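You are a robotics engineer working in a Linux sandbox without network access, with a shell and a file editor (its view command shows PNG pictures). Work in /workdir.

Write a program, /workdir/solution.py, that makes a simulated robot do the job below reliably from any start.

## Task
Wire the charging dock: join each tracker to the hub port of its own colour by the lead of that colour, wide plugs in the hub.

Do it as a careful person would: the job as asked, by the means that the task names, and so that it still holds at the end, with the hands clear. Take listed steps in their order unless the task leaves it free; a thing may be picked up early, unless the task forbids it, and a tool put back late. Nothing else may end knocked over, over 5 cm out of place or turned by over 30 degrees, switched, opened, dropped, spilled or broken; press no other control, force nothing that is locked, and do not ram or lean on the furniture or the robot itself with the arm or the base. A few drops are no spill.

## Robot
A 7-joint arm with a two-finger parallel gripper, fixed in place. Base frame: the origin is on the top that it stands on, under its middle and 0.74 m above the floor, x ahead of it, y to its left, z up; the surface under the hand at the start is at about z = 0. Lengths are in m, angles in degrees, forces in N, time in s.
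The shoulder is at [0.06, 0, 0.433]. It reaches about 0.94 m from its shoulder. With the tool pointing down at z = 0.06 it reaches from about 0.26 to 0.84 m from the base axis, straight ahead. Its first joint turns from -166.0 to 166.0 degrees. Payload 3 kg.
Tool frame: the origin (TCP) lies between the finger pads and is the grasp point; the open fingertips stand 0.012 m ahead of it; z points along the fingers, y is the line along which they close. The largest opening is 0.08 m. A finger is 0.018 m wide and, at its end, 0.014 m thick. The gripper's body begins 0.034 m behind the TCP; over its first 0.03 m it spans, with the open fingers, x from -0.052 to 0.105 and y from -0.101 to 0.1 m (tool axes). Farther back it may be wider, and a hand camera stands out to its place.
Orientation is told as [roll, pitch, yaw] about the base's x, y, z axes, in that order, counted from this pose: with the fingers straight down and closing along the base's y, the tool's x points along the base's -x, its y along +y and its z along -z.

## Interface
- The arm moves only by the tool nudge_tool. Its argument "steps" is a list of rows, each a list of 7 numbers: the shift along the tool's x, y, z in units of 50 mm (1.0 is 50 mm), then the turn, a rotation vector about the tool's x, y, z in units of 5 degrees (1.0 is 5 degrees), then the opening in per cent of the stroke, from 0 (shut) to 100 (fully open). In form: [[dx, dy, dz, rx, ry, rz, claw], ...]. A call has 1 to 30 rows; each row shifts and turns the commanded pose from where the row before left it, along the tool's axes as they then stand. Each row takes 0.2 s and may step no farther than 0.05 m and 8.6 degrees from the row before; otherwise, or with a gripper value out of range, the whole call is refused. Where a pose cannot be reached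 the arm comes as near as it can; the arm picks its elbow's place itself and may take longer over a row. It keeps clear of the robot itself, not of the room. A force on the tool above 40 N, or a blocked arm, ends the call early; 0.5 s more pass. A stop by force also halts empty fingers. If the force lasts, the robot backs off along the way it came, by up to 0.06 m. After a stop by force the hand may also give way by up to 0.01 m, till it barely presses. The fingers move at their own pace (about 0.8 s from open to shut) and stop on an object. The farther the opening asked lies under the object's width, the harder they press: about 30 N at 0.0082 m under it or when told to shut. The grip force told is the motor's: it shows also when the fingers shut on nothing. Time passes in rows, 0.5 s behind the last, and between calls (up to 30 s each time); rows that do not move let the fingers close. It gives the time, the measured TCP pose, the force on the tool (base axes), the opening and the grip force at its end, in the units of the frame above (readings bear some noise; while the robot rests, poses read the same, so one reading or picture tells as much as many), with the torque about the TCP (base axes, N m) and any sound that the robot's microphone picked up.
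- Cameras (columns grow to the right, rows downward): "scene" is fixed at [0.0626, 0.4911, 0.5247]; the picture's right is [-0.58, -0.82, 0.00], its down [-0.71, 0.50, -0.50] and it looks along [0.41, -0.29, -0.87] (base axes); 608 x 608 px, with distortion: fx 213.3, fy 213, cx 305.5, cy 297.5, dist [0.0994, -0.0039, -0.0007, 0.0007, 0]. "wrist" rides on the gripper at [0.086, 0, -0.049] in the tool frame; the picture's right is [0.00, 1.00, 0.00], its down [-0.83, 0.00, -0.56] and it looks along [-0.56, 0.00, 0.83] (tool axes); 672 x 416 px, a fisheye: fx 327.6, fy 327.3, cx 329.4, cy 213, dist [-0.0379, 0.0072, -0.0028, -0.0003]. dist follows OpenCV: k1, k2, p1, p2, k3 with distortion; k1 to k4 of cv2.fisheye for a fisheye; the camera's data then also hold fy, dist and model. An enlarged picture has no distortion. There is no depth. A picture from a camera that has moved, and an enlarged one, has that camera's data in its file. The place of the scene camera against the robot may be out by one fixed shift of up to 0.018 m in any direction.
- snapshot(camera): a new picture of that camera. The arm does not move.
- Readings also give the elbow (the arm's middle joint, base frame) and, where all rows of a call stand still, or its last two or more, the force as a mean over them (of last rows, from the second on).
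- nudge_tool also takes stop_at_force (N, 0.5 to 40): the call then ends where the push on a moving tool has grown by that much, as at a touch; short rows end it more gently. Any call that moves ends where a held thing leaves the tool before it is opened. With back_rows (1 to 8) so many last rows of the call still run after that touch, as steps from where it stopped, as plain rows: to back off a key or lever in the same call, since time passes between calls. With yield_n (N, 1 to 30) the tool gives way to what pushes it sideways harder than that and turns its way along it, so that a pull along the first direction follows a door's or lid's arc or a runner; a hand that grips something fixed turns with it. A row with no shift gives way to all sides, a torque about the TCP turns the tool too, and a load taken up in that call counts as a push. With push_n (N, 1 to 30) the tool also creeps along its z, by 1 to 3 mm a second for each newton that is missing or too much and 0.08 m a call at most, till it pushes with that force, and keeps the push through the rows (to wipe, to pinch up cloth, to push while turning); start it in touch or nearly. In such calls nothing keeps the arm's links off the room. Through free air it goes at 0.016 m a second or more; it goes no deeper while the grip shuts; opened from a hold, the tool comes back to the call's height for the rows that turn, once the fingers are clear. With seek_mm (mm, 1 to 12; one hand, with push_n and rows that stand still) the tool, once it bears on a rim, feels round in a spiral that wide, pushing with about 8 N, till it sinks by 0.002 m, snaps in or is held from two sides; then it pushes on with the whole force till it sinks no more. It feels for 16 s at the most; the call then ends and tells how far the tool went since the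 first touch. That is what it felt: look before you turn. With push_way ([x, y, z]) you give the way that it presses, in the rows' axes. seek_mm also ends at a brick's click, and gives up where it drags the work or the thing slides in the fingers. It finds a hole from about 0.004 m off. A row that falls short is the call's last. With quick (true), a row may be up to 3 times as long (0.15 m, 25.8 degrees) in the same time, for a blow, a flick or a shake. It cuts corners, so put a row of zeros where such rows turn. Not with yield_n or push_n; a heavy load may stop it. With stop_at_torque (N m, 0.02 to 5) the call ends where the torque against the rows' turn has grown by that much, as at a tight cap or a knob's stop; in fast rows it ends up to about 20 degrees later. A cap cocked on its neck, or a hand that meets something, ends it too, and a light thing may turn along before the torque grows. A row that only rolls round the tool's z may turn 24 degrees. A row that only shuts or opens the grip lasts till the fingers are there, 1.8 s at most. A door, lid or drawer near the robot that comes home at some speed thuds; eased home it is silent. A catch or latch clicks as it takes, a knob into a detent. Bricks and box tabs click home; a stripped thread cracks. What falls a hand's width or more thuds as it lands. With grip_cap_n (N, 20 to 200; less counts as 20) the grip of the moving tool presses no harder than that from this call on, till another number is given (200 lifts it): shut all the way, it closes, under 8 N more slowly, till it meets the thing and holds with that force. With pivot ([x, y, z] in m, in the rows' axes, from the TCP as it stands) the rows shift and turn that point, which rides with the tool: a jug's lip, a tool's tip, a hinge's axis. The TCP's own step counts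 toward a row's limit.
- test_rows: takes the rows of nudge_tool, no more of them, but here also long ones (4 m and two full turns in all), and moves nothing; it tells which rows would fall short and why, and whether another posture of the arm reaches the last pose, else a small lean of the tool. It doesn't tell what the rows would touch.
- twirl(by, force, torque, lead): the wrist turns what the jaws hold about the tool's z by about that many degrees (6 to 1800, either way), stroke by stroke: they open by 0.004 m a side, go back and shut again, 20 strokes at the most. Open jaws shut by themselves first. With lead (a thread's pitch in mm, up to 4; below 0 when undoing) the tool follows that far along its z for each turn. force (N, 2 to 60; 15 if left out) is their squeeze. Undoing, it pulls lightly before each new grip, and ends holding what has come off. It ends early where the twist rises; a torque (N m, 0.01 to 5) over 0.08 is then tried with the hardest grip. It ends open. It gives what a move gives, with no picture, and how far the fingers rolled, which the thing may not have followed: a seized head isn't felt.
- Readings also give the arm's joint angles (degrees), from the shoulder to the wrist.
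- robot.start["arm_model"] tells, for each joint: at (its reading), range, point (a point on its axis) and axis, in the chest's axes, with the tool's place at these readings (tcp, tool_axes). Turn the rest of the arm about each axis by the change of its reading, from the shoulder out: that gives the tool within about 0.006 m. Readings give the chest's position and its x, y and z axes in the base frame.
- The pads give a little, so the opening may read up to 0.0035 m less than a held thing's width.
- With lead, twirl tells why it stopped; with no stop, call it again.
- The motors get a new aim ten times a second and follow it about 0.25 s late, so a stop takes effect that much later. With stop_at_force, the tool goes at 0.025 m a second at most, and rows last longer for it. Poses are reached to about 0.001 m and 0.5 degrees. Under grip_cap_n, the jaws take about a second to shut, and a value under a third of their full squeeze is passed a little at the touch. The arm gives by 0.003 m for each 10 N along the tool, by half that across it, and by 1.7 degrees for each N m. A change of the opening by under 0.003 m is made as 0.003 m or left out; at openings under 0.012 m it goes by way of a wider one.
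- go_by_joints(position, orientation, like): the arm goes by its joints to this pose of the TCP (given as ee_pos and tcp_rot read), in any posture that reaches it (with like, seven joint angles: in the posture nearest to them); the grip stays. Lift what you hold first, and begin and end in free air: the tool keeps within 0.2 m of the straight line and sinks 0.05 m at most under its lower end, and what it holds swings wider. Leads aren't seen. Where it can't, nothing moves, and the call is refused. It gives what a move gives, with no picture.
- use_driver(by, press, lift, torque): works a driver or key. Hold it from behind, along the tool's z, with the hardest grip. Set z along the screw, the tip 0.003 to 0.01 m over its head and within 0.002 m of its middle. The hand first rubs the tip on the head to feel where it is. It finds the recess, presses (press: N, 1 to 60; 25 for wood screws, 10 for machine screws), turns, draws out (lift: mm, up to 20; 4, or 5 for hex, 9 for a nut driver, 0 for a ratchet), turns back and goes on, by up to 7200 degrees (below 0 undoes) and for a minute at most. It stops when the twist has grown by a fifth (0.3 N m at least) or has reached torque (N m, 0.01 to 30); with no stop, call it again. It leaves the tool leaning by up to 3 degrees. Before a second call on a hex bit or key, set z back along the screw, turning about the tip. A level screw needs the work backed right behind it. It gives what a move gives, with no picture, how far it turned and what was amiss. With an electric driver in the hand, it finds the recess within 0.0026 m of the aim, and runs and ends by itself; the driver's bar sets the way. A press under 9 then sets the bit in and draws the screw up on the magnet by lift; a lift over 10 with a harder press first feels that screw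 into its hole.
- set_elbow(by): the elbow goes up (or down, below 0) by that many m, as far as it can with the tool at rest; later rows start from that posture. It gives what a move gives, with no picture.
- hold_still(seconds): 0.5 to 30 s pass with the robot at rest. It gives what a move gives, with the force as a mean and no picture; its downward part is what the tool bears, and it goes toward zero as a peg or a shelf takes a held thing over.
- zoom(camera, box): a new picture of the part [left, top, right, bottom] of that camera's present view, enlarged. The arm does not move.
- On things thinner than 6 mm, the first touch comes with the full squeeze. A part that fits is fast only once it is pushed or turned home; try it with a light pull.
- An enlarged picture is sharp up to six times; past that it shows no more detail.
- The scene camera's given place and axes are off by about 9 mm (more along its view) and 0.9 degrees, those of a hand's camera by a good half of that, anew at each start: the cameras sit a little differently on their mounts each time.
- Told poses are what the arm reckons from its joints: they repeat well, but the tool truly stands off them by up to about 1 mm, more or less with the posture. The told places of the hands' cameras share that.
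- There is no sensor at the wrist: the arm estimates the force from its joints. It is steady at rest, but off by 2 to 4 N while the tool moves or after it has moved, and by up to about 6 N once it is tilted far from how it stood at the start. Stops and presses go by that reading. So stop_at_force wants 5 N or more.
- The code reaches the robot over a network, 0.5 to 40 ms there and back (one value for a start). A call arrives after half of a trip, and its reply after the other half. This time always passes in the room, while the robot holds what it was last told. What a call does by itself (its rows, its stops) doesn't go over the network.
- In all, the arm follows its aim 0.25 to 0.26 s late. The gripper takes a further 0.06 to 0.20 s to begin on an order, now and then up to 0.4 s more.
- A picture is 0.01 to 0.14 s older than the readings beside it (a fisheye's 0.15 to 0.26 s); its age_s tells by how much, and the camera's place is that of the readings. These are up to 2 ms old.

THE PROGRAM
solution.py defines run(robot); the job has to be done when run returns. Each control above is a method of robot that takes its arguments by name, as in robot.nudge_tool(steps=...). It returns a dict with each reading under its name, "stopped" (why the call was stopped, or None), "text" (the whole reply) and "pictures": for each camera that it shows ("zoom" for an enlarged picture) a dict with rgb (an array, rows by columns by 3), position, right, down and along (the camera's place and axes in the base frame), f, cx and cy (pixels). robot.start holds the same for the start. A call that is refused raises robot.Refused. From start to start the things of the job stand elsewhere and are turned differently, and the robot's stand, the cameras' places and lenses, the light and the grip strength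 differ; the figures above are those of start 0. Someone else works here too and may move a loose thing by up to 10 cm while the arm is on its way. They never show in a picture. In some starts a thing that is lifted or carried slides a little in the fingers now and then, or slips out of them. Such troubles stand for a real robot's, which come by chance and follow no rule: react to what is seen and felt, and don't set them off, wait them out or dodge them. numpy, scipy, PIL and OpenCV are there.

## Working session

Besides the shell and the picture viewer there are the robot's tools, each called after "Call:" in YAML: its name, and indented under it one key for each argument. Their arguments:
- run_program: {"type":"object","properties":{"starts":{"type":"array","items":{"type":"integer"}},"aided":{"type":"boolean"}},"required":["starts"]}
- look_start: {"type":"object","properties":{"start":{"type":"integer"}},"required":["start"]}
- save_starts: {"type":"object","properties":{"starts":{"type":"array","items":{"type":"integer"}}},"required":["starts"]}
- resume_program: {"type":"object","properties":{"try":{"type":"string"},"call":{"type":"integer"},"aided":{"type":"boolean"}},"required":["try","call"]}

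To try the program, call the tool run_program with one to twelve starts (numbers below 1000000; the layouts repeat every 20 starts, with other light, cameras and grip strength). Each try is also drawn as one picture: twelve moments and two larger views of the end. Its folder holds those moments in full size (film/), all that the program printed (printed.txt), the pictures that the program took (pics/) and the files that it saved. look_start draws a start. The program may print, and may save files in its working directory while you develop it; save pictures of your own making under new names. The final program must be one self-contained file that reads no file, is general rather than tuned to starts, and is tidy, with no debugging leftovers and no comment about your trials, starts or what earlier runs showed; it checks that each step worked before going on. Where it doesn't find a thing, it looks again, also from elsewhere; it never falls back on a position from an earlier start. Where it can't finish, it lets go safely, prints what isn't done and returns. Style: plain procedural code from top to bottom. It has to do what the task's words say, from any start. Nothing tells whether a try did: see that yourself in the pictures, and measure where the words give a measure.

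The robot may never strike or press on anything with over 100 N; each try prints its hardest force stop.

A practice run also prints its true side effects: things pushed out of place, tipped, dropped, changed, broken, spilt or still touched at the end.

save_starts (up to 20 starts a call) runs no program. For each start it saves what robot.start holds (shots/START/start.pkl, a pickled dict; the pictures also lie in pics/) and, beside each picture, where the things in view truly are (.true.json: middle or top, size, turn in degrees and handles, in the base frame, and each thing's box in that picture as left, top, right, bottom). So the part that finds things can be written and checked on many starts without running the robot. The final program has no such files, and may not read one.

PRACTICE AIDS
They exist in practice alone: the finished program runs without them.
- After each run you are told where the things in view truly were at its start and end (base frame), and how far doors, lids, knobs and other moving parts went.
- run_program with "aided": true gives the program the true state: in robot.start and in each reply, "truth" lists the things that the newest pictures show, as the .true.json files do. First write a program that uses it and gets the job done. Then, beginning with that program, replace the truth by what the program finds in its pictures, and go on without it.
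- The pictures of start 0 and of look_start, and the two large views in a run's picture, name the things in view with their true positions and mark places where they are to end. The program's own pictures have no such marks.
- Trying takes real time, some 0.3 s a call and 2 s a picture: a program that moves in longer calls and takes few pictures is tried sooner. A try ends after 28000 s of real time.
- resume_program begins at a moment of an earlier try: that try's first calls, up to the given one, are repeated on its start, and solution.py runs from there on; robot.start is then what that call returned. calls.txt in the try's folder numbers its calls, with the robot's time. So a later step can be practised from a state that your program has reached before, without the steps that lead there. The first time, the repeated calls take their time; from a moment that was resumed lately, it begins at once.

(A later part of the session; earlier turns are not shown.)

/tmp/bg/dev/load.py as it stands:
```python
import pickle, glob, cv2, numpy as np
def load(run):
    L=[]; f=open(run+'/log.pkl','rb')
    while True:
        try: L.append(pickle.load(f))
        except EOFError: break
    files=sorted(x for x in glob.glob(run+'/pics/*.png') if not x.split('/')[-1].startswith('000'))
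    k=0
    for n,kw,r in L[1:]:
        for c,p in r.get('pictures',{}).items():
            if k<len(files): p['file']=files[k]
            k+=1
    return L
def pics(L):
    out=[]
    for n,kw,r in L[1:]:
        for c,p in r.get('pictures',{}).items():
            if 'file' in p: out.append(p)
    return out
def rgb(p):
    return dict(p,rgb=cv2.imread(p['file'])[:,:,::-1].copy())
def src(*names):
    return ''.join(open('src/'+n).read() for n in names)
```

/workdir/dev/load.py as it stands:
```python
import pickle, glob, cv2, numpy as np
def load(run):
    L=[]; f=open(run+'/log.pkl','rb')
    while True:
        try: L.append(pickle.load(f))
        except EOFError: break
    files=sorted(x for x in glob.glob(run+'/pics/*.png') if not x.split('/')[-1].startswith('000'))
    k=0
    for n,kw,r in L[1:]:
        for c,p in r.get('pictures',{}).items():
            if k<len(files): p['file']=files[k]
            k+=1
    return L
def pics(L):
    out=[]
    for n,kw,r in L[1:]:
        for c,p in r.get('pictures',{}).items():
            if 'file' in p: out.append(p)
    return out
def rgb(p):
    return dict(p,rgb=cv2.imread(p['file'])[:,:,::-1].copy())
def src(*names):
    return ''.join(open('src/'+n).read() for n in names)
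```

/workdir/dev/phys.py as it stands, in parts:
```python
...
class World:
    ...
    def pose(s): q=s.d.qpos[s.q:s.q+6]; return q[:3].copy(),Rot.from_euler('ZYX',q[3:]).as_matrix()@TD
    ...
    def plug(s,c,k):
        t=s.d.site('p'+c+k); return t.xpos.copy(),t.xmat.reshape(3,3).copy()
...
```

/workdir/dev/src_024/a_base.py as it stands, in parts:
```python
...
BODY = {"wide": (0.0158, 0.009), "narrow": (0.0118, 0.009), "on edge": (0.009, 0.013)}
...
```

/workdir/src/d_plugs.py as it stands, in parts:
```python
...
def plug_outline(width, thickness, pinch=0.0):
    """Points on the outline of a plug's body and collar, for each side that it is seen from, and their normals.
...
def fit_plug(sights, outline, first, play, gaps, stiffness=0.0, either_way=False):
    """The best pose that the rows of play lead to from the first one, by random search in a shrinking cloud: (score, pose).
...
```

```bash
cd /workdir; cat src/c_dock.py
```

```text
# ---------------------------------------------------------------- the dock

def colour_patches(view):
    """Compact coloured patches, as if they lay level with the hub's top: (colour, middle, area)."""
    hue, strength = hue_and_strength(balanced(view["rgb"]))
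    patches = []
    for colour in HUES:
        mask = near_hue(hue, colour) & (strength > 0.25) & (view["rgb"].max(2) > 50)
        for outline in cv2.findContours(mask.astype(np.uint8), cv2.RETR_EXTERNAL, cv2.CHAIN_APPROX_SIMPLE)[0]:
            if cv2.contourArea(outline) < 12:
                continue
            flat = (on_level(view, outline[:, 0], HUB_TOP)[:, :2] * 1000).astype(np.float32)
            middle, sides, _ = cv2.minAreaRect(flat)
            area = cv2.contourArea(flat)
            if 13 < min(sides) and max(sides) < 52 and area > 0.6 * sides[0] * sides[1]:
                patches.append((colour, np.r_[np.array(middle) / 1000, HUB_TOP], area / 1e6))
    return patches


def find_hub(view):
    """The row of five labels on the hub's top: its middle, its direction and the colours along it."""
    patches = colour_patches(view)
    labels = [p for p in patches if 0.00022 < p[2] < 0.0008]
    best = None
    for row in itertools.product(*[[p for p in labels if p[0] == colour] for colour in HUES]):
        points = np.array([p[1] for p in row])
        if np.ptp(points, axis=0).max() > 5 * HUB_PITCH:
            continue
        along = np.linalg.svd(points - points.mean(0))[2][0]
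        slots = np.round((points @ along - (points @ along).min()) / HUB_PITCH).astype(int)
        if len(set(slots)) < 4 or slots.max() > 4:
            continue
        first = (points - np.outer(slots * HUB_PITCH, along)).mean(0)
        misfit = np.abs(points - first - np.outer(slots * HUB_PITCH, along)).max()
        free = [s for s in range(slots.max() - 4, 5) if s not in slots]
        shades = [sample(view["rgb"], project(view, first + along * s * HUB_PITCH)).min() for s in free]
        slots = np.r_[slots, free[int(np.argmax(shades))]]
        if misfit < 0.006 and (best is None or misfit < best[0]):
            best = (misfit, first + along * slots.mean() * HUB_PITCH, along, [COLOURS[i] for i in np.argsort(slots)])
    if best is None:
        return None
    _, middle, along, order = best
    # The trackers' discs stand behind the line of the labels, which tells the front from the back.
    out = np.cross(UP, along)
    behind = [(place - middle) @ out for _, place, area in patches
              if area > 0.0009 and 0.09 < abs((place - middle) @ along) < 0.3 and 0.006 < abs((place - middle) @ out) < 0.035]
    if not behind:
        return None
    if np.median(behind) > 0:
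        along, order = -along, order[::-1]
    return {"middle": middle, "yaw": np.arctan2(along[1], along[0]), "order": order}


def hub_again(view, hub):
    """The hub's place anew, from three or more labels that agree on how far it stands from the known place. None without them."""
    labels = [((hub["order"].index(colour) - 2) * HUB_PITCH, place) for colour, place, area in colour_patches(view) if area < 0.0009]
    middles = [place - x * heading(hub["yaw"]) for x, place in labels]
    groups = [[label for label, other in zip(labels, middles) if np.linalg.norm(other - middle) < 0.008]
              for middle in middles if np.linalg.norm(middle - hub["middle"]) < 0.05]
    group = max(groups, key=len, default=[])
    if len({x for x, _ in group}) < 3:
        return None
    along, middle = np.polyfit([x for x, _ in group], [place for _, place in group], 1)
    return dict(hub, middle=middle, yaw=np.arctan2(along[1], along[0]))


def dock_points(pose, local):
    """Points of the dock's frame in the base frame; pose is the hub's front foot and the dock's yaw."""
    return np.asarray(local) @ spin(UP * pose[3]).T + pose[:3]


def rim_corners(x, kind):
    w, h = np.array(RIMS[kind]) / 2
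    return [[x - w, 0, PORT_Z - h], [x + w, 0, PORT_Z - h], [x + w, 0, PORT_Z + h], [x - w, 0, PORT_Z + h]]


def hub_outlines():
    """The rectangles printed on the hub, as (corners, is a thin line, lies on the top)."""
    outlines = []
    for x in np.arange(-2, 3) * HUB_PITCH:
        a, b = x - LABEL_WIDTH / 2, x + LABEL_WIDTH / 2
        (y0, y1), (z0, z1) = TOP_LABEL_Y, FRONT_LABEL_Z
        outlines.append(([[a, y0, HUB_TOP], [b, y0, HUB_TOP], [b, y1, HUB_TOP], [a, y1, HUB_TOP]], False, True))
        outlines.append(([[a, 0, z0], [b, 0, z0], [b, 0, z1], [a, 0, z1]], False, False))
        outlines.append((rim_corners(x, "wide"), True, False))
    return outlines


def outline_marks(view, pose, outlines, reach):
    """Where the rectangles' sides show, within reach pixels: (points on the dock, pixels, normals)."""
    corners = np.array([o[0] for o in outlines])
    sides = np.roll(corners, -1, 1) - corners
    local = (corners[:, :, None] + sides[:, :, None] * np.array([[0.25], [0.5], [0.75]])).reshape(-1, 3)
    thin, on_top = (np.repeat([o[i] for o in outlines], 12) for i in (1, 2))
    pixels = project(view, dock_points(pose, local))
    along = unit(project(view, dock_points(pose, local + np.repeat(sides.reshape(-1, 3), 3, 0) * 0.01)) - pixels)
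    outward = pixels - project(view, dock_points(pose, np.repeat(corners.mean(1), 12, 0)))
    normals = along[:, ::-1] * [1, -1]
    half = (outward * normals).sum(1)
    normals *= np.sign(half)[:, None]
    steps = np.arange(-reach - 1, reach + 1.1, 0.25)
    probes = pixels[:, None, None] + normals[:, None, None] * steps[:, None, None] \
        + along[:, None, None] * np.arange(-2, 3)[:, None]
    shade = sample(cv2.GaussianBlur(view["rgb"].max(2).astype(np.float32), (0, 0), 0.8), probes).mean(2)
    score = np.where(thin[:, None], 4 * shade[:, 4:-4] - 2 * (shade[:, 8:] + shade[:, :-8]), shade[:, :-8] - shade[:, 8:])
    steps, peak = steps[4:-4], score.argmax(1)
    weights = np.maximum(score - 0.6 * score.max(1)[:, None], 0) * (np.abs(steps - steps[peak][:, None]) < 2)
    found = pixels + normals * ((weights * steps).sum(1) / (weights.sum(1) + 1e-9))[:, None]
    facing = unit(view["centre"] - dock_points(pose, local)) @ heading(pose[3] + np.pi / 2)
    good = (score.max(1) > 8) & (peak > 0) & (peak < len(steps) - 1) & in_picture(view, pixels, 8) \
        & (on_top | (facing > 0.4)) & (np.abs(half) > 2)
    return local[good], found[good], normals[good]


def fit_mount(views, marks, mount, pose):
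    """The camera's mount and the dock's pose that agree best with the marks of all views."""
    def misfit(x):
        parts = [((project(mounted(view, x[:7]), dock_points(x[7:], local)) - found) * normals).sum(1)
                 for view, (local, found, normals) in zip(views, marks)]
        return np.concatenate(parts + [x[:7] / 0.01])
    fit = least_squares(misfit, np.r_[mount, pose], loss="soft_l1", f_scale=0.5, x_scale=0.001, max_nfev=25)
    return fit.x[:7], fit.x[7:], np.median(np.abs(fit.fun))


def rim_offset(view, pose, x, kind):
    """How well a port's rim shows near its place on the face, and how far it stands off that place."""
    grid = np.stack(np.meshgrid(np.arange(-60, 61), np.arange(-45, 46)), -1) * 0.0002
    local = np.stack([x + grid[..., 0], 0 * grid[..., 0], PORT_Z + grid[..., 1]], -1)
    pixels = project(view, dock_points(pose, local))
    if not in_picture(view, pixels).all():
        return 0.0, np.zeros(3)
    face = sample(view["rgb"].min(2).astype(np.float32), pixels)
    w, h = np.array(RIMS[kind]) / 2
    edge = np.maximum(np.abs(grid[..., 0]) - w, np.abs(grid[..., 1]) - h)[15:-15, 15:-15]
    score = cv2.matchTemplate(face - cv2.GaussianBlur(face, (0, 0), 8),
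                              np.exp(-(edge / 0.0005) ** 2).astype(np.float32), cv2.TM_CCOEFF_NORMED)
    row, column = ndimage.center_of_mass(np.maximum(score - 0.8 * score.max(), 0) + 1e-9)
    return float(score.max()), np.array([column - 15, 0, row - 15]) * 0.0002


def disc_colours(view, pose, x):
    """How much the disc of the tracker at x looks like each colour, by its front part, which the plate never hides."""
    front = np.array([[x + a, b, HUB_TOP] for a in np.linspace(-0.006, 0.006, 9) for b in np.linspace(-0.016, -0.012, 5)])
    shade = sample(balanced(view["rgb"]), project(view, dock_points(pose, front))).mean(0)
    hue, strength = (layer[0, 0] for layer in hue_and_strength(shade[None, None]))
    return [min(strength, 0.4) * (2 * np.cos(np.radians(hue - own)) - 1) for own in HUES.values()] + [0.2 - min(strength, 0.4)]


def search_hub(arm, afresh):
    """The hub as the first pictures show it, else, or when asked afresh, from places round the robot."""
    for camera in () if afresh else ("wrist", "scene"):
        hub = find_hub(make_view(arm["robot"].start["pictures"][camera]))
        if hub:
            return hub
    toward = np.arctan2(arm["pos"][1], arm["pos"][0])
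    for turn in (0, -0.4, 0.4, -0.8, 0.8, -1.2, 1.2):
        camera_to(arm, heading(toward + turn) * 0.45 + UP * 0.35, heading(toward + turn - 2.6), 34)
        hub = find_hub(look(arm)) or find_hub(look(arm, 416))
        if hub:
            return hub
    return None


def measure_dock(arm, hub):
    """Calibrate the hand's camera on the hub, take up the dock's frame and give each port's x. None where that fails."""
    views, marks = [], []
    for turn, slant, aside in ((-0.7, 30, 0), (0, -15, 0), (0.7, 35, 0), (0, 45, -0.06), (0, 45, 0.06)):
        way = heading(hub["yaw"] - np.pi / 2 + turn)
        back = UP * np.cos(np.radians(slant)) - way * np.sin(np.radians(slant))
        camera_to(arm, hub["middle"] + heading(hub["yaw"]) * aside + 0.19 * back, way, max(14, slant + 16))
        view = look(arm, 400 if aside else 340, (330, 150))
        seen = hub_again(view, hub)
        if seen:
            hub = seen
            local = np.array([[x * HUB_PITCH, np.mean(TOP_LABEL_Y), HUB_TOP] for x in (-2, 0, 2)])
            pose = np.r_[hub["middle"] - dock_points(np.r_[0, 0, 0, hub["yaw"]], local[1]), hub["yaw"]]
            views.append(view)
            marks.append((np.repeat(local, 2, 0), np.repeat(project(view, dock_points(pose, local)), 2, 0),
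                          np.tile(np.eye(2), (3, 1))))
    if len(views) < 4:
        return None
    outlines = hub_outlines()
    mount, pose, error = fit_mount(views, marks, np.zeros(7), pose)
    for reach, chosen in ((10, outlines[::3]), (7, outlines[::3]), (5, outlines[::3]), (3, outlines), (2, outlines)):
        marks = [outline_marks(mounted(view, mount), pose, chosen, reach) for view in views]
        mount, pose, error = fit_mount(views, marks, mount, pose)
    print("calibration", np.round(mount * 1000, 2), np.round(pose * 1000, 2), round(error, 2), [len(m[0]) for m in marks])  #dbg
    way = heading(pose[3] - np.pi / 2)
    for x in (0.2, -0.2):
        camera_to(arm, dock_points(pose, [x, 0.12, 0.185]), way, 58)
        views.append(look(arm, 360, (330, 150)))
    places = [side * (FIRST_TRACKER + k * TRACKER_PITCH) for side in (-1, 1) for k in range(3)]
    scores = [rim_offset(mounted(views[-2 if x > 0 else -1], mount), pose, x, "narrow")[0] for x in places]
    print("rims", np.round(scores, 2))  #dbg
    if error > 0.7 or sorted(scores)[-5] < 0.4:
        return None
    places = [places[i] for i in np.argsort(scores)[-5:]]
    outlines += [(rim_corners(x, "narrow"), True, False) for x in places]
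    for reach in (4, 3, 2):
        marks = [outline_marks(mounted(view, mount), pose, outlines, reach) for view in views]
        mount, pose, error = fit_mount(views, marks, mount, pose)
    print("calibration", np.round(mount * 1000, 2), np.round(pose * 1000, 2), round(error, 2), [len(m[0]) for m in marks])  #dbg
    matches = np.array([disc_colours(mounted(views[-2 if x > 0 else -1], mount), pose, x) for x in places])
    trackers, colours = linear_sum_assignment(-matches)
    print("discs", places, matches.round(2).tolist())  #dbg
    if matches[trackers, colours].min() < -0.1:
        return None
    ports = {(colour, "wide"): (k - 2) * HUB_PITCH for k, colour in enumerate(hub["order"])}
    ports.update({(COLOURS[colour], "narrow"): places[tracker] for tracker, colour in zip(trackers, colours)})
    arm["mount"] = mount
    work_from(arm, pose[:3], spin(UP * pose[3]))
    return ports
```

```bash
cd /workdir; cat dev/rp.py | head -70; cat > dev/tv1.py <<'E'
exec(open('dev/mp.py').read())
D=pickle.load(open('/tmp/tv1.pkl','rb'))+pickle.load(open('/tmp/tv2.pkl','rb'))
def two_view(sights, plug):
    view=sights[0][0]; pose=plug['pose']
    ray=(view['centre']-pose[:3])/(view['centre'][2]-pose[2])
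    thinner=0.0007 if plug['colour']=='white' else -0.0004
    w,t=BODY['on edge' if plug['on edge'] else plug['kind']]
    outline=plug_outline(round(w-thinner,4),t)
    play=np.diag([0.001,0.001,0,0.06,0.25]); play[2,:3]=0.005*ray
    fits=[fit_plug(sights,outline,pose+np.r_[lift*ray,0,pitch],play,(0.002,0.0012,0.0006),0.003) for lift,pitch in ((0,0),(0.008,-0.4),(0.008,0.4),(0.016,0))]
    return max(fits,key=lambda f:f[0])
for d in D:
    p=d['plug']; T=d['T']; s,q=two_view(d['sights'],p)
    print('%-14s %4d %-7s %-6s sc %.2f edge %d base %3d | true z %5.1f tilt %4d | one-view dxy %5.1f | two: sc %.2f z %5.1f pitch %4d dxy %5.1f dyaw %4d'%(d['run'],d['n'],p['colour'],p['kind'],p['score'],p['on edge'],d['base']*1000,T[0][2]*1000,T[2]-90,np.linalg.norm(p['pose'][:2]-T[0][:2])*1000,s,q[2]*1000,np.degrees(q[4]),np.linalg.norm(q[:2]-T[0][:2])*1000,(np.degrees(q[3]-T[1])+90)%180-90))
E
time python3 dev/tv1.py
```

```text
"""Replay the grip planning on a real run's pictures: rp.py RUN call...  (call = the zoom before '=====')"""
import sys,re,glob; sys.path.insert(0,'dev')
from load import *
np.set_printoptions(suppress=True,linewidth=200,legacy='1.25')
exec(''.join(open(f).read() for f in sorted(glob.glob('src/[a-z]_*.py'))))
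PORTS={('green','wide'):-0.058,('red','wide'):-0.029,('yellow','wide'):0,('white','wide'):0.029,('blue','wide'):0.058,('green','narrow'):-0.262,('white','narrow'):-0.19,('blue','narrow'):-0.118,('red','narrow'):0.118,('yellow','narrow'):0.19}
in_reach=lambda *a:True
def setup(run):
    L=load(run); names={}; n=0
    for l in open(run+'/trace.txt'):
        m=re.match(r'\s+#(\d+)',l)
        if m: n=int(m[1])
        if l.startswith('=====') and 'proud' not in l: names[n]=tuple(l.split()[1:3])
        if l.startswith('calibration'): g=re.findall(r'\[(.*?)\]',l); mount=np.array(g[0].split(),float)/1000; o=np.array(g[1].split(),float)/1000
    return L,names,mount,np.r_[o[:2],0],spin(UP*o[3])
def view_at(S,n):
    L,names,mount,o,F=S; i=n
    while 'ee_pos' not in L[i][2]: i-=1
    arm=dict(origin=o,frame=F,mount=mount,popped=False,snapped=False,opening=.02); note(arm,L[i][2])
    v=make_view(rgb(list(L[n][2]['pictures'].values())[0]),mount)
    return arm,dict(v,centre=(v['centre']-o)@F,axes=F.T@v['axes'],tool=arm['pos'],tool_axes=arm['axes'])
def truth_at(S,n):
    T={}
    for f,kw,r in S[0][:n+1]:
        for t in r.get('truth',[]): T[t['name']]=t
    return {(k.split()[1],k.split()[0]):((np.array(t['centre'])-S[3])@S[4],np.radians(t['yaw']+90),t['tilt']) for k,t in T.items() if k.endswith('plug')}
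def bench_at(S,n):
    T=truth_at(S,n); seated={k for k,t in T.items() if t[0][2]>.025 and t[0][1]<.022}
    return dict(waiting=None,curl=1,ports=PORTS,seated=seated,proud=set(),tries=dict.fromkeys(PORTS,1),missed={k:[] for k in PORTS},map={c:np.zeros(MAP_SHAPE,np.float32) for c in COLOURS},
        plugs=[dict(colour=k[0],kind=k[1],pose=np.r_[t[0][:2],LYING_Z,t[1],0],score=1,wideness=.3 if k[1]=='wide' else -.3,**{'on edge':False}) for k,t in T.items() if k not in seated])
if __name__=='__main__':
    ims=[]
    for a in sys.argv[1:]:
        if a.startswith('runs'): S=setup(a); continue
        n=int(a); arm,view=view_at(S,n); bench=bench_at(S,n); ev=bench_evidence(view); c,k=S[1][n]
        for cc in COLOURS:
            if missing(bench,cc): update_plugs(bench,view,ev,cc)
        plug=[p for p in bench['plugs'] if (p['colour'],p['kind'])==(c,k)][0]
        keep={}; _c=clutter_round
        def clutter_round(*a): keep['c']=_c(*a); keep['cord']=a[-1]; return keep['c']
        print(n,c,k,end=' '); g=plan_grip(arm,bench,plug,view,ev); clutter_round=_c; low,w,air=keep['c'][:3]
        im=view['rgb'][:,:,::-1].copy()
        def dots(P,col,r=1):
            for p in project(view,P): cv2.circle(im,tuple(np.clip(p,-999,9999).astype(int).tolist()),r,col,-1)
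        for wt,col in ((LOOSE,(255,255,0)),(THICK,(0,128,255)),(TIED,(255,0,255))): dots(lying(low[w==wt]),col,2)
        dots(hanging(air),(0,0,0),1); dots(keep['cord'],(0,255,255),2)
        if g:
            for t,col in ((g['tip']+g['run-in'],(255,255,255)),(g['tip'],(0,0,255))):
                for s in (-1,1):
                    Q=np.array([(x,s*(g['opening']/2+y),0) for x,y in ((-.009,0),(.009,0),(.009,.014),(-.009,.014))])@g['axes'].T+t
                    cv2.polylines(im,[project(view,Q).astype(np.int32)],True,col,2)
        cv2.putText(im,'#%d %s %s'%(n,c,k),(5,26),0,0.9,(0,0,255),2); ims.append(cv2.resize(im,(560,560),interpolation=cv2.INTER_AREA))
    c=min(3,len(ims))
    while len(ims)%c: ims.append(0*ims[0])
    cv2.imwrite('/tmp/m.png',np.vstack([np.hstack(ims[i:i+c]) for i in range(0,len(ims),c)]))
022_start100     92 yellow  narrow sc 0.87 edge 0 base  43 | true z   5.0 tilt    0 | one-view dxy   1.3 | two: sc 0.84 z   5.8 pitch   -2 dxy   1.3 dyaw    0
022_start100    198 white   wide   sc 0.69 edge 0 base  46 | true z   5.0 tilt    0 | one-view dxy   2.5 | two: sc 0.70 z   6.7 pitch   -4 dxy   1.8 dyaw    0
022_start100    242 white   narrow sc 0.57 edge 1 base  74 | true z   5.0 tilt    0 | one-view dxy   2.3 | two: sc 0.57 z   6.2 pitch   12 dxy   1.1 dyaw    1
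022_start102    133 yellow  narrow sc 0.76 edge 1 base  81 | true z   6.0 tilt    0 | one-view dxy   0.3 | two: sc 0.72 z   5.9 pitch    0 dxy   0.3 dyaw  -18
022_start102    166 yellow  narrow sc 0.74 edge 1 base  99 | true z   9.0 tilt  -13 | one-view dxy   1.0 | two: sc 0.72 z  11.3 pitch  -20 dxy   0.9 dyaw   89
022_start102    288 white   wide   sc 0.83 edge 0 base  61 | true z   5.0 tilt    0 | one-view dxy   1.5 | two: sc 0.80 z   4.8 pitch   -2 dxy   1.5 dyaw    0
022_start102    308 white   narrow sc 0.85 edge 0 base  34 | true z   6.0 tilt   -4 | one-view dxy   1.4 | two: sc 0.90 z   8.0 pitch    5 dxy   1.3 dyaw    0
022_start102    328 red     narrow sc 0.47 edge 1 base  72 | true z  15.0 tilt  -36 | one-view dxy   1.2 | two: sc 0.39 z  14.0 pitch   25 dxy   2.1 dyaw   51
022_start102    336 red     narrow sc 0.43 edge 0 base 144 | true z  13.0 tilt  -28 | one-view dxy   1.7 | two: sc 0.41 z   5.3 pitch    0 dxy   1.6 dyaw    0
022_start102    420 red     narrow sc 0.49 edge 0 base  63 | true z   8.0 tilt   -2 | one-view dxy   8.3 | two: sc 0.49 z  -1.0 pitch  -16 dxy   9.8 dyaw  -87
022_start107     62 yellow  narrow sc 0.81 edge 0 base  69 | true z   5.0 tilt    0 | one-view dxy   2.1 | two: sc 0.75 z   4.8 pitch    0 dxy   1.6 dyaw    0
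022_start107    102 blue    wide   sc 0.90 edge 0 base  50 | true z   5.0 tilt    0 | one-view dxy   1.1 | two: sc 0.84 z   5.7 pitch    0 dxy   1.2 dyaw    0
022_start107    132 blue    narrow sc 0.85 edge 0 base 104 | true z   6.0 tilt    0 | one-view dxy   1.2 | two: sc 0.79 z   7.2 pitch    0 dxy   1.3 dyaw    0
022_start109     65 yellow  narrow sc 0.85 edge 0 base  62 | true z   5.0 tilt    0 | one-view dxy   1.5 | two: sc 0.79 z   4.6 pitch   -5 dxy   1.6 dyaw    0
022_start109     85 yellow  wide   sc 0.89 edge 0 base  68 | true z   5.0 tilt   -4 | one-view dxy   0.3 | two: sc 0.82 z   5.5 pitch   -3 dxy   0.1 dyaw    1
022_start109    106 blue    wide   sc 0.82 edge 0 base  64 | true z   5.0 tilt    0 | one-view dxy   0.7 | two: sc 0.69 z   4.4 pitch   -3 dxy   0.8 dyaw    0
022_start109    155 blue    narrow sc 0.74 edge 0 base  67 | true z   5.0 tilt    0 | one-view dxy   1.8 | two: sc 0.75 z   3.2 pitch   -1 dxy   1.4 dyaw    0
022_start109    160 blue    narrow sc 0.88 edge 0 base  45 | true z   5.0 tilt    0 | one-view dxy   1.5 | two: sc 0.84 z   6.0 pitch   -1 dxy   0.9 dyaw    0
022_start109    247 white   narrow sc 0.86 edge 0 base  54 | true z   6.0 tilt   -6 | one-view dxy   1.5 | two: sc 0.79 z   6.6 pitch    1 dxy   1.2 dyaw   -3
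022_start109    263 white   narrow sc 0.76 edge 0 base  68 | true z   5.0 tilt    0 | one-view dxy   1.2 | two: sc 0.66 z   7.4 pitch    5 dxy   0.7 dyaw    0
022_start109    269 white   narrow sc 0.77 edge 0 base  67 | true z   5.0 tilt    0 | one-view dxy   0.9 | two: sc 0.68 z   7.2 pitch    2 dxy   0.7 dyaw    0
022_start109    295 white   narrow sc 0.75 edge 0 base  58 | true z   6.0 tilt   -4 | one-view dxy   1.1 | two: sc 0.72 z   7.7 pitch    3 dxy   0.8 dyaw    0
022_start114     76 yellow  narrow sc 0.75 edge 1 base  73 | true z   6.0 tilt    0 | one-view dxy   2.7 | two: sc 0.70 z   4.0 pitch   -2 dxy   2.7 dyaw   19
022_start114     96 yellow  narrow sc 0.46 edge 0 base  55 | true z   5.0 tilt    0 | one-view dxy   2.3 | two: sc 0.65 z   5.2 pitch    0 dxy   2.3 dyaw    0
022_start114    174 red     narrow sc 0.65 edge 0 base  60 | true z   5.0 tilt   -2 | one-view dxy   2.7 | two: sc 0.63 z   6.1 pitch    0 dxy   2.4 dyaw    0
022_start114    296 white   narrow sc 0.79 edge 0 base  61 | true z   5.0 tilt    0 | one-view dxy   1.4 | two: sc 0.70 z   5.7 pitch    5 dxy   1.4 dyaw    0
022_start114    393 red     narrow sc 0.78 edge 0 base  73 | true z   8.0 tilt   -5 | one-view dxy   2.7 | two: sc 0.76 z   7.1 pitch   -6 dxy   2.6 dyaw  -15
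022_start115     88 yellow  narrow sc 0.87 edge 0 base  61 | true z   5.0 tilt    0 | one-view dxy   1.1 | two: sc 0.78 z   4.3 pitch    1 dxy   1.2 dyaw    0
022_start115    198 white   wide   sc 0.75 edge 0 base 119 | true z   5.0 tilt    0 | one-view dxy   0.9 | two: sc 0.70 z   3.6 pitch   -1 dxy   0.9 dyaw    0
022_start115    240 white   narrow sc 0.84 edge 0 base  36 | true z   5.0 tilt    0 | one-view dxy   1.5 | two: sc 0.87 z   3.9 pitch    5 dxy   2.0 dyaw    0
022_start116     78 yellow  narrow sc 0.90 edge 0 base  49 | true z   5.0 tilt    0 | one-view dxy   1.4 | two: sc 0.84 z   4.2 pitch    0 dxy   1.1 dyaw    0
022_start116    235 white   narrow sc 0.80 edge 0 base  32 | true z   6.0 tilt   -7 | one-view dxy   1.6 | two: sc 0.80 z  10.6 pitch   -8 dxy   1.6 dyaw    0
022_start116    241 white   narrow sc 0.78 edge 0 base  44 | true z   6.0 tilt   -6 | one-view dxy   0.8 | two: sc 0.84 z   7.2 pitch    1 dxy   0.7 dyaw    0
022_start116    289 blue    wide   sc 0.65 edge 0 base 116 | true z  11.0 tilt  -21 | one-view dxy   3.3 | two: sc 0.79 z  10.9 pitch  -21 dxy   0.6 dyaw   -6
022_start117     55 yellow  narrow sc 0.86 edge 0 base  58 | true z   5.0 tilt    0 | one-view dxy   2.2 | two: sc 0.81 z   5.5 pitch   -1 dxy   2.1 dyaw    0
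022_start117    128 red     narrow sc 0.70 edge 1 base  60 | true z   5.0 tilt    0 | one-view dxy   1.1 | two: sc 0.54 z   1.7 pitch   10 dxy   1.8 dyaw    1
022_start117    222 white   wide   sc 0.78 edge 0 base  44 | true z   7.0 tilt   -2 | one-view dxy   0.9 | two: sc 0.74 z   8.4 pitch   12 dxy   0.7 dyaw    0
022_start118    123 yellow  narrow sc 0.77 edge 1 base  42 | true z   6.0 tilt    0 | one-view dxy   2.6 | two: sc 0.76 z   6.3 pitch   -3 dxy   2.3 dyaw   14
022_start118    279 white   wide   sc 0.89 edge 0 base  54 | true z   5.0 tilt    0 | one-view dxy   1.5 | two: sc 0.89 z   4.8 pitch    4 dxy   1.2 dyaw    0
022_start118    299 white   narrow sc 0.87 edge 0 base  42 | true z   5.0 tilt    0 | one-view dxy   0.8 | two: sc 0.87 z   4.3 pitch    4 dxy   1.1 dyaw    0
023_start120     56 yellow  narrow sc 0.89 edge 0 base 116 | true z   5.0 tilt    0 | one-view dxy   1.2 | two: sc 0.82 z   4.7 pitch   -3 dxy   1.3 dyaw    0
023_start120    173 blue    wide   sc 0.77 edge 0 base 111 | true z   5.0 tilt    0 | one-view dxy   1.2 | two: sc 0.78 z   4.2 pitch   -4 dxy   1.1 dyaw    0
023_start122    205 blue    wide   sc 0.73 edge 0 base  68 | true z   5.0 tilt    0 | one-view dxy   1.0 | two: sc 0.81 z   5.5 pitch   -1 dxy   1.1 dyaw    0
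023_start128     59 yellow  wide   sc 0.89 edge 0 base  63 | true z   5.0 tilt    0 | one-view dxy   1.9 | two: sc 0.89 z   5.7 pitch   -4 dxy   1.7 dyaw    0
023_start128     92 yellow  narrow sc 0.86 edge 0 base  72 | true z   5.0 tilt    0 | one-view dxy   1.1 | two: sc 0.78 z   4.1 pitch   -5 dxy   1.1 dyaw    0
023_start128    154 blue    wide   sc 0.89 edge 0 base  96 | true z   5.0 tilt    0 | one-view dxy   1.8 | two: sc 0.82 z   5.0 pitch    0 dxy   1.9 dyaw    0
023_start128    192 white   wide   sc 0.74 edge 0 base  47 | true z   5.0 tilt    0 | one-view dxy   1.6 | two: sc 0.76 z   5.4 pitch   -3 dxy   1.7 dyaw    0
023_start128    232 white   narrow sc 0.79 edge 1 base  52 | true z   5.0 tilt    0 | one-view dxy   2.9 | two: sc 0.59 z   3.4 pitch    7 dxy   2.7 dyaw    2
023_start128    234 white   narrow sc 0.79 edge 1 base  52 | true z   5.0 tilt    0 | one-view dxy   2.9 | two: sc 0.59 z   3.4 pitch    7 dxy   2.7 dyaw    2
023_start128    303 white   narrow sc 0.57 edge 0 base  49 | true z   5.0 tilt    0 | one-view dxy   0.7 | two: sc 0.59 z   9.2 pitch  -16 dxy   1.1 dyaw    0
023_start128    309 white   narrow sc 0.59 edge 0 base  49 | true z   5.0 tilt    0 | one-view dxy   0.3 | two: sc 0.60 z   6.9 pitch   17 dxy   0.7 dyaw    3
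023_start128    321 white   narrow sc 0.58 edge 0 base  50 | true z   5.0 tilt    0 | one-view dxy   0.8 | two: sc 0.58 z   7.9 pitch   18 dxy   1.0 dyaw    3
023_start128    323 white   narrow sc 0.61 edge 0 base  45 | true z   5.0 tilt    0 | one-view dxy   0.8 | two: sc 0.71 z   6.6 pitch    3 dxy   0.8 dyaw    1
023_start128    333 white   narrow sc 0.61 edge 0 base  45 | true z   5.0 tilt    0 | one-view dxy   0.5 | two: sc 0.61 z   7.3 pitch   -6 dxy   1.3 dyaw    1
023_start128    350 white   narrow sc 0.76 edge 0 base  45 | true z   5.0 tilt    0 | one-view dxy   0.8 | two: sc 0.78 z   6.6 pitch    8 dxy   1.0 dyaw    0
019_start82     119 yellow  narrow sc 0.76 edge 1 base  78 | true z   7.0 tilt    0 | one-view dxy   1.8 | two: sc 0.73 z   6.6 pitch    1 dxy   1.6 dyaw    0
019_start82     134 yellow  narrow sc 0.75 edge 1 base  38 | true z  12.0 tilt  -25 | one-view dxy   2.4 | two: sc 0.79 z   8.1 pitch  -12 dxy   1.3 dyaw   78
019_start82     354 blue    narrow sc 0.88 edge 0 base  32 | true z   5.0 tilt    0 | one-view dxy   1.9 | two: sc 0.86 z   6.2 pitch    5 dxy   1.4 dyaw    0
019_start83      52 yellow  narrow sc 0.85 edge 0 base  54 | true z   5.0 tilt    0 | one-view dxy   1.8 | two: sc 0.79 z   5.6 pitch    0 dxy   1.4 dyaw    0
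019_start88      27 yellow  wide   sc 0.86 edge 0 base  47 | true z   5.0 tilt    0 | one-view dxy   0.5 | two: sc 0.84 z   4.7 pitch    3 dxy   0.7 dyaw    0
019_start88     338 blue    wide   sc 0.85 edge 0 base  69 | true z   5.0 tilt    0 | one-view dxy   1.2 | two: sc 0.82 z   5.0 pitch   -2 dxy   1.2 dyaw    0
019_start88     375 white   wide   sc 0.72 edge 0 base  43 | true z   5.0 tilt    0 | one-view dxy   0.3 | two: sc 0.77 z   6.2 pitch   11 dxy   0.7 dyaw    0
023_start130     63 yellow  narrow sc 0.89 edge 0 base  51 | true z   5.0 tilt    0 | one-view dxy   1.2 | two: sc 0.85 z   6.0 pitch   -4 dxy   1.3 dyaw    0
023_start130    185 green   narrow sc 0.92 edge 0 base  74 | true z   7.0 tilt  -11 | one-view dxy   2.1 | two: sc 0.88 z   7.5 pitch   -7 dxy   1.8 dyaw    0
023_start131     63 yellow  wide   sc 0.86 edge 0 base  47 | true z   5.0 tilt    0 | one-view dxy   0.6 | two: sc 0.83 z   6.1 pitch    0 dxy   0.6 dyaw    0
023_start131     96 yellow  narrow sc 0.90 edge 0 base  84 | true z   5.0 tilt    0 | one-view dxy   1.3 | two: sc 0.82 z   5.8 pitch   -2 dxy   1.2 dyaw    0
023_start131    188 white   wide   sc 0.46 edge 1 base  40 | true z   5.0 tilt    0 | one-view dxy   3.1 | two: sc 0.53 z   4.9 pitch  -34 dxy   3.1 dyaw   -3
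023_start131    190 white   wide   sc 0.67 edge 0 base  67 | true z   5.0 tilt    0 | one-view dxy   1.4 | two: sc 0.68 z   0.7 pitch    8 dxy   1.6 dyaw    0
023_start131    227 white   narrow sc 0.88 edge 0 base  65 | true z   5.0 tilt    0 | one-view dxy   2.0 | two: sc 0.80 z   5.7 pitch    5 dxy   2.0 dyaw    0
023_start133    101 red     narrow sc 0.81 edge 0 base  77 | true z   5.0 tilt    0 | one-view dxy   1.3 | two: sc 0.76 z   3.1 pitch   -1 dxy   1.4 dyaw    0
023_start133    175 white   narrow sc 0.86 edge 0 base 104 | true z   5.0 tilt    0 | one-view dxy   1.9 | two: sc 0.70 z   8.3 pitch    3 dxy   1.4 dyaw    0
023_start133    190 white   wide   sc 0.62 edge 0 base  45 | true z   5.0 tilt    0 | one-view dxy   4.5 | two: sc 0.40 z  13.4 pitch   -1 dxy   7.4 dyaw    0
023_start134     78 yellow  wide   sc 0.90 edge 0 base  47 | true z   5.0 tilt    0 | one-view dxy   0.6 | two: sc 0.89 z   7.3 pitch   -3 dxy   0.8 dyaw    0
023_start134    132 red     narrow sc 0.88 edge 0 base  42 | true z   8.0 tilt  -10 | one-view dxy   1.9 | two: sc 0.89 z   7.4 pitch   -2 dxy   1.4 dyaw    1
023_start134    197 white   narrow sc 0.86 edge 0 base  56 | true z   5.0 tilt    0 | one-view dxy   1.0 | two: sc 0.71 z   6.6 pitch    6 dxy   1.2 dyaw    0
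023_start135    120 yellow  narrow sc 0.86 edge 0 base  72 | true z   5.0 tilt    0 | one-view dxy   1.9 | two: sc 0.83 z   8.2 pitch    0 dxy   1.3 dyaw    0
023_start135    230 white   wide   sc 0.74 edge 0 base  54 | true z   5.0 tilt    0 | one-view dxy   0.9 | two: sc 0.73 z   5.3 pitch    0 dxy   0.9 dyaw    0
023_start135    243 white   wide   sc 0.97 edge 0 base  33 | true z   8.0 tilt   -6 | one-view dxy   0.5 | two: sc 0.99 z   7.6 pitch   -6 dxy   0.7 dyaw    0
023_start136     72 yellow  narrow sc 0.86 edge 0 base  46 | true z   5.0 tilt    0 | one-view dxy   2.3 | two: sc 0.79 z   3.1 pitch   -1 dxy   2.3 dyaw    0
023_start138     76 yellow  narrow sc 0.76 edge 1 base  46 | true z   6.0 tilt    0 | one-view dxy   3.2 | two: sc 0.74 z   6.6 pitch   -4 dxy   2.5 dyaw   13
023_start138    142 blue    wide   sc 0.89 edge 0 base  95 | true z   5.0 tilt    0 | one-view dxy   1.7 | two: sc 0.86 z   6.3 pitch    0 dxy   1.7 dyaw    0
023_start138    188 white   wide   sc 0.84 edge 0 base  66 | true z   5.0 tilt    0 | one-view dxy   0.8 | two: sc 0.75 z  10.9 pitch   -2 dxy   0.9 dyaw    0
023_start138    208 white   narrow sc 0.86 edge 0 base  44 | true z   5.0 tilt    0 | one-view dxy   2.1 | two: sc 0.89 z   5.6 pitch    6 dxy   2.6 dyaw    0
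024_start140    173 white   wide   sc 0.74 edge 0 base  44 | true z   5.0 tilt    0 | one-view dxy   2.0 | two: sc 0.66 z   6.6 pitch    3 dxy   1.6 dyaw    0
024_start140    206 white   narrow sc 0.82 edge 0 base  47 | true z   5.0 tilt    0 | one-view dxy   1.0 | two: sc 0.85 z   6.9 pitch    2 dxy   1.3 dyaw    0
024_start142     82 yellow  narrow sc 0.90 edge 0 base  62 | true z   5.0 tilt    0 | one-view dxy   0.6 | two: sc 0.88 z   6.8 pitch   -1 dxy   0.6 dyaw    0
024_start142    184 white   wide   sc 0.80 edge 0 base  60 | true z   5.0 tilt    0 | one-view dxy   1.4 | two: sc 0.77 z   3.7 pitch   -4 dxy   1.0 dyaw    0
024_start142    204 white   narrow sc 0.81 edge 0 base  37 | true z   6.0 tilt   -4 | one-view dxy   0.2 | two: sc 0.89 z   5.9 pitch    4 dxy   0.2 dyaw    0
024_start145     61 yellow  narrow sc 0.88 edge 0 base  50 | true z   5.0 tilt    0 | one-view dxy   1.8 | two: sc 0.87 z   5.4 pitch   -5 dxy   1.8 dyaw    0
024_start145     95 yellow  wide   sc 0.74 edge 1 base  90 | true z   8.0 tilt    0 | one-view dxy   1.4 | two: sc 0.72 z  11.0 pitch    1 dxy   0.6 dyaw  -12
024_start145    230 white   narrow sc 0.80 edge 0 base  53 | true z   5.0 tilt    0 | one-view dxy   1.9 | two: sc 0.87 z   4.8 pitch    5 dxy   1.9 dyaw    0
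024_start148    144 blue    wide   sc 0.86 edge 0 base  97 | true z   5.0 tilt    0 | one-view dxy   0.9 | two: sc 0.81 z   4.1 pitch   -3 dxy   0.7 dyaw    0
024_start148    180 white   wide   sc 0.74 edge 0 base  48 | true z   5.0 tilt    0 | one-view dxy   0.7 | two: sc 0.71 z   8.9 pitch    0 dxy   0.6 dyaw    1
024_start149    107 blue    wide   sc 0.83 edge 0 base  57 | true z   5.0 tilt    0 | one-view dxy   0.8 | two: sc 0.85 z   4.6 pitch   -4 dxy   0.9 dyaw   -1
024_start149    169 white   wide   sc 0.67 edge 0 base  45 | true z   5.0 tilt    0 | one-view dxy   3.6 | two: sc 0.72 z   1.8 pitch    2 dxy   1.2 dyaw    0
024_start149    203 white   narrow sc 0.85 edge 0 base  44 | true z   5.0 tilt    0 | one-view dxy   0.4 | two: sc 0.80 z   5.6 pitch    6 dxy   0.3 dyaw    0
024_start154    209 white   wide   sc 0.78 edge 0 base  47 | true z   5.0 tilt    0 | one-view dxy   0.3 | two: sc 0.83 z   6.6 pitch    6 dxy   0.2 dyaw    0
024_start154    228 white   narrow sc 0.70 edge 0 base  55 | true z   5.0 tilt    0 | one-view dxy   1.4 | two: sc 0.69 z   5.5 pitch    5 dxy   1.3 dyaw    0
024_start155    175 white   wide   sc 0.73 edge 0 base 116 | true z   5.0 tilt    0 | one-view dxy   1.4 | two: sc 0.65 z   4.7 pitch    1 dxy   1.3 dyaw    0
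024_start155    194 white   narrow sc 0.79 edge 0 base  38 | true z   5.0 tilt    0 | one-view dxy   1.2 | two: sc 0.86 z   6.1 pitch    7 dxy   1.6 dyaw    0
024_start156     55 yellow  narrow sc 0.86 edge 0 base  72 | true z   5.0 tilt    0 | one-view dxy   1.4 | two: sc 0.80 z   6.0 pitch   -4 dxy   1.4 dyaw    0
024_start156     71 yellow  wide   sc 0.89 edge 0 base  52 | true z   5.0 tilt    0 | one-view dxy   1.6 | two: sc 0.80 z   3.6 pitch    0 dxy   1.3 dyaw    0
024_start156    144 blue    wide   sc 0.83 edge 0 base  56 | true z  11.0 tilt   14 | one-view dxy   0.7 | two: sc 0.75 z   1.6 pitch   -5 dxy   1.2 dyaw    8
024_start156    379 blue    narrow sc 0.78 edge 0 base  49 | true z   7.0 tilt   -9 | one-view dxy   1.8 | two: sc 0.79 z   8.1 pitch  -13 dxy   1.7 dyaw    0
024_start156    445 blue    wide   sc 0.66 edge 1 base  33 | true z   9.0 tilt   -2 | one-view dxy   1.3 | two: sc 0.65 z   8.3 pitch    3 dxy   0.9 dyaw   89
024_start156    480 blue    wide   sc 0.67 edge 1 base  32 | true z   9.0 tilt   -2 | one-view dxy   0.8 | two: sc 0.69 z   5.5 pitch    3 dxy   0.9 dyaw   89
024_start157     57 yellow  narrow sc 0.84 edge 0 base  86 | true z   5.0 tilt    0 | one-view dxy   2.5 | two: sc 0.75 z   5.9 pitch    0 dxy   2.4 dyaw   -1
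024_start157     77 yellow  wide   sc 0.87 edge 0 base  45 | true z   6.0 tilt   -5 | one-view dxy   1.0 | two: sc 0.84 z   7.8 pitch   -5 dxy   1.1 dyaw    0
024_start157    254 white   narrow sc 0.83 edge 0 base  43 | true z   5.0 tilt    0 | one-view dxy   3.3 | two: sc 0.76 z   6.3 pitch    0 dxy   2.9 dyaw    1
024_start157    286 white   narrow sc 0.77 edge 0 base  55 | true z   5.0 tilt    1 | one-view dxy   1.8 | two: sc 0.67 z   5.0 pitch   -5 dxy   2.1 dyaw    1
024_start158     54 yellow  narrow sc 0.84 edge 0 base 105 | true z   5.0 tilt    0 | one-view dxy   1.9 | two: sc 0.81 z   6.6 pitch   -4 dxy   1.9 dyaw    0
024_start158    122 blue    wide   sc 0.88 edge 0 base  99 | true z   5.0 tilt    0 | one-view dxy   1.6 | two: sc 0.88 z   7.4 pitch   -4 dxy   1.8 dyaw    0
024_start158    141 blue    narrow sc 0.88 edge 0 base  44 | true z   5.0 tilt   -2 | one-view dxy   1.0 | two: sc 0.85 z   3.9 pitch   -5 dxy   1.5 dyaw    0
024_start158    176 white   narrow sc 0.86 edge 0 base  39 | true z   5.0 tilt    0 | one-view dxy   1.7 | two: sc 0.87 z   8.2 pitch    4 dxy   1.5 dyaw    0
real	0m24.490s
user	0m19.355s
sys	0m5.237s
```

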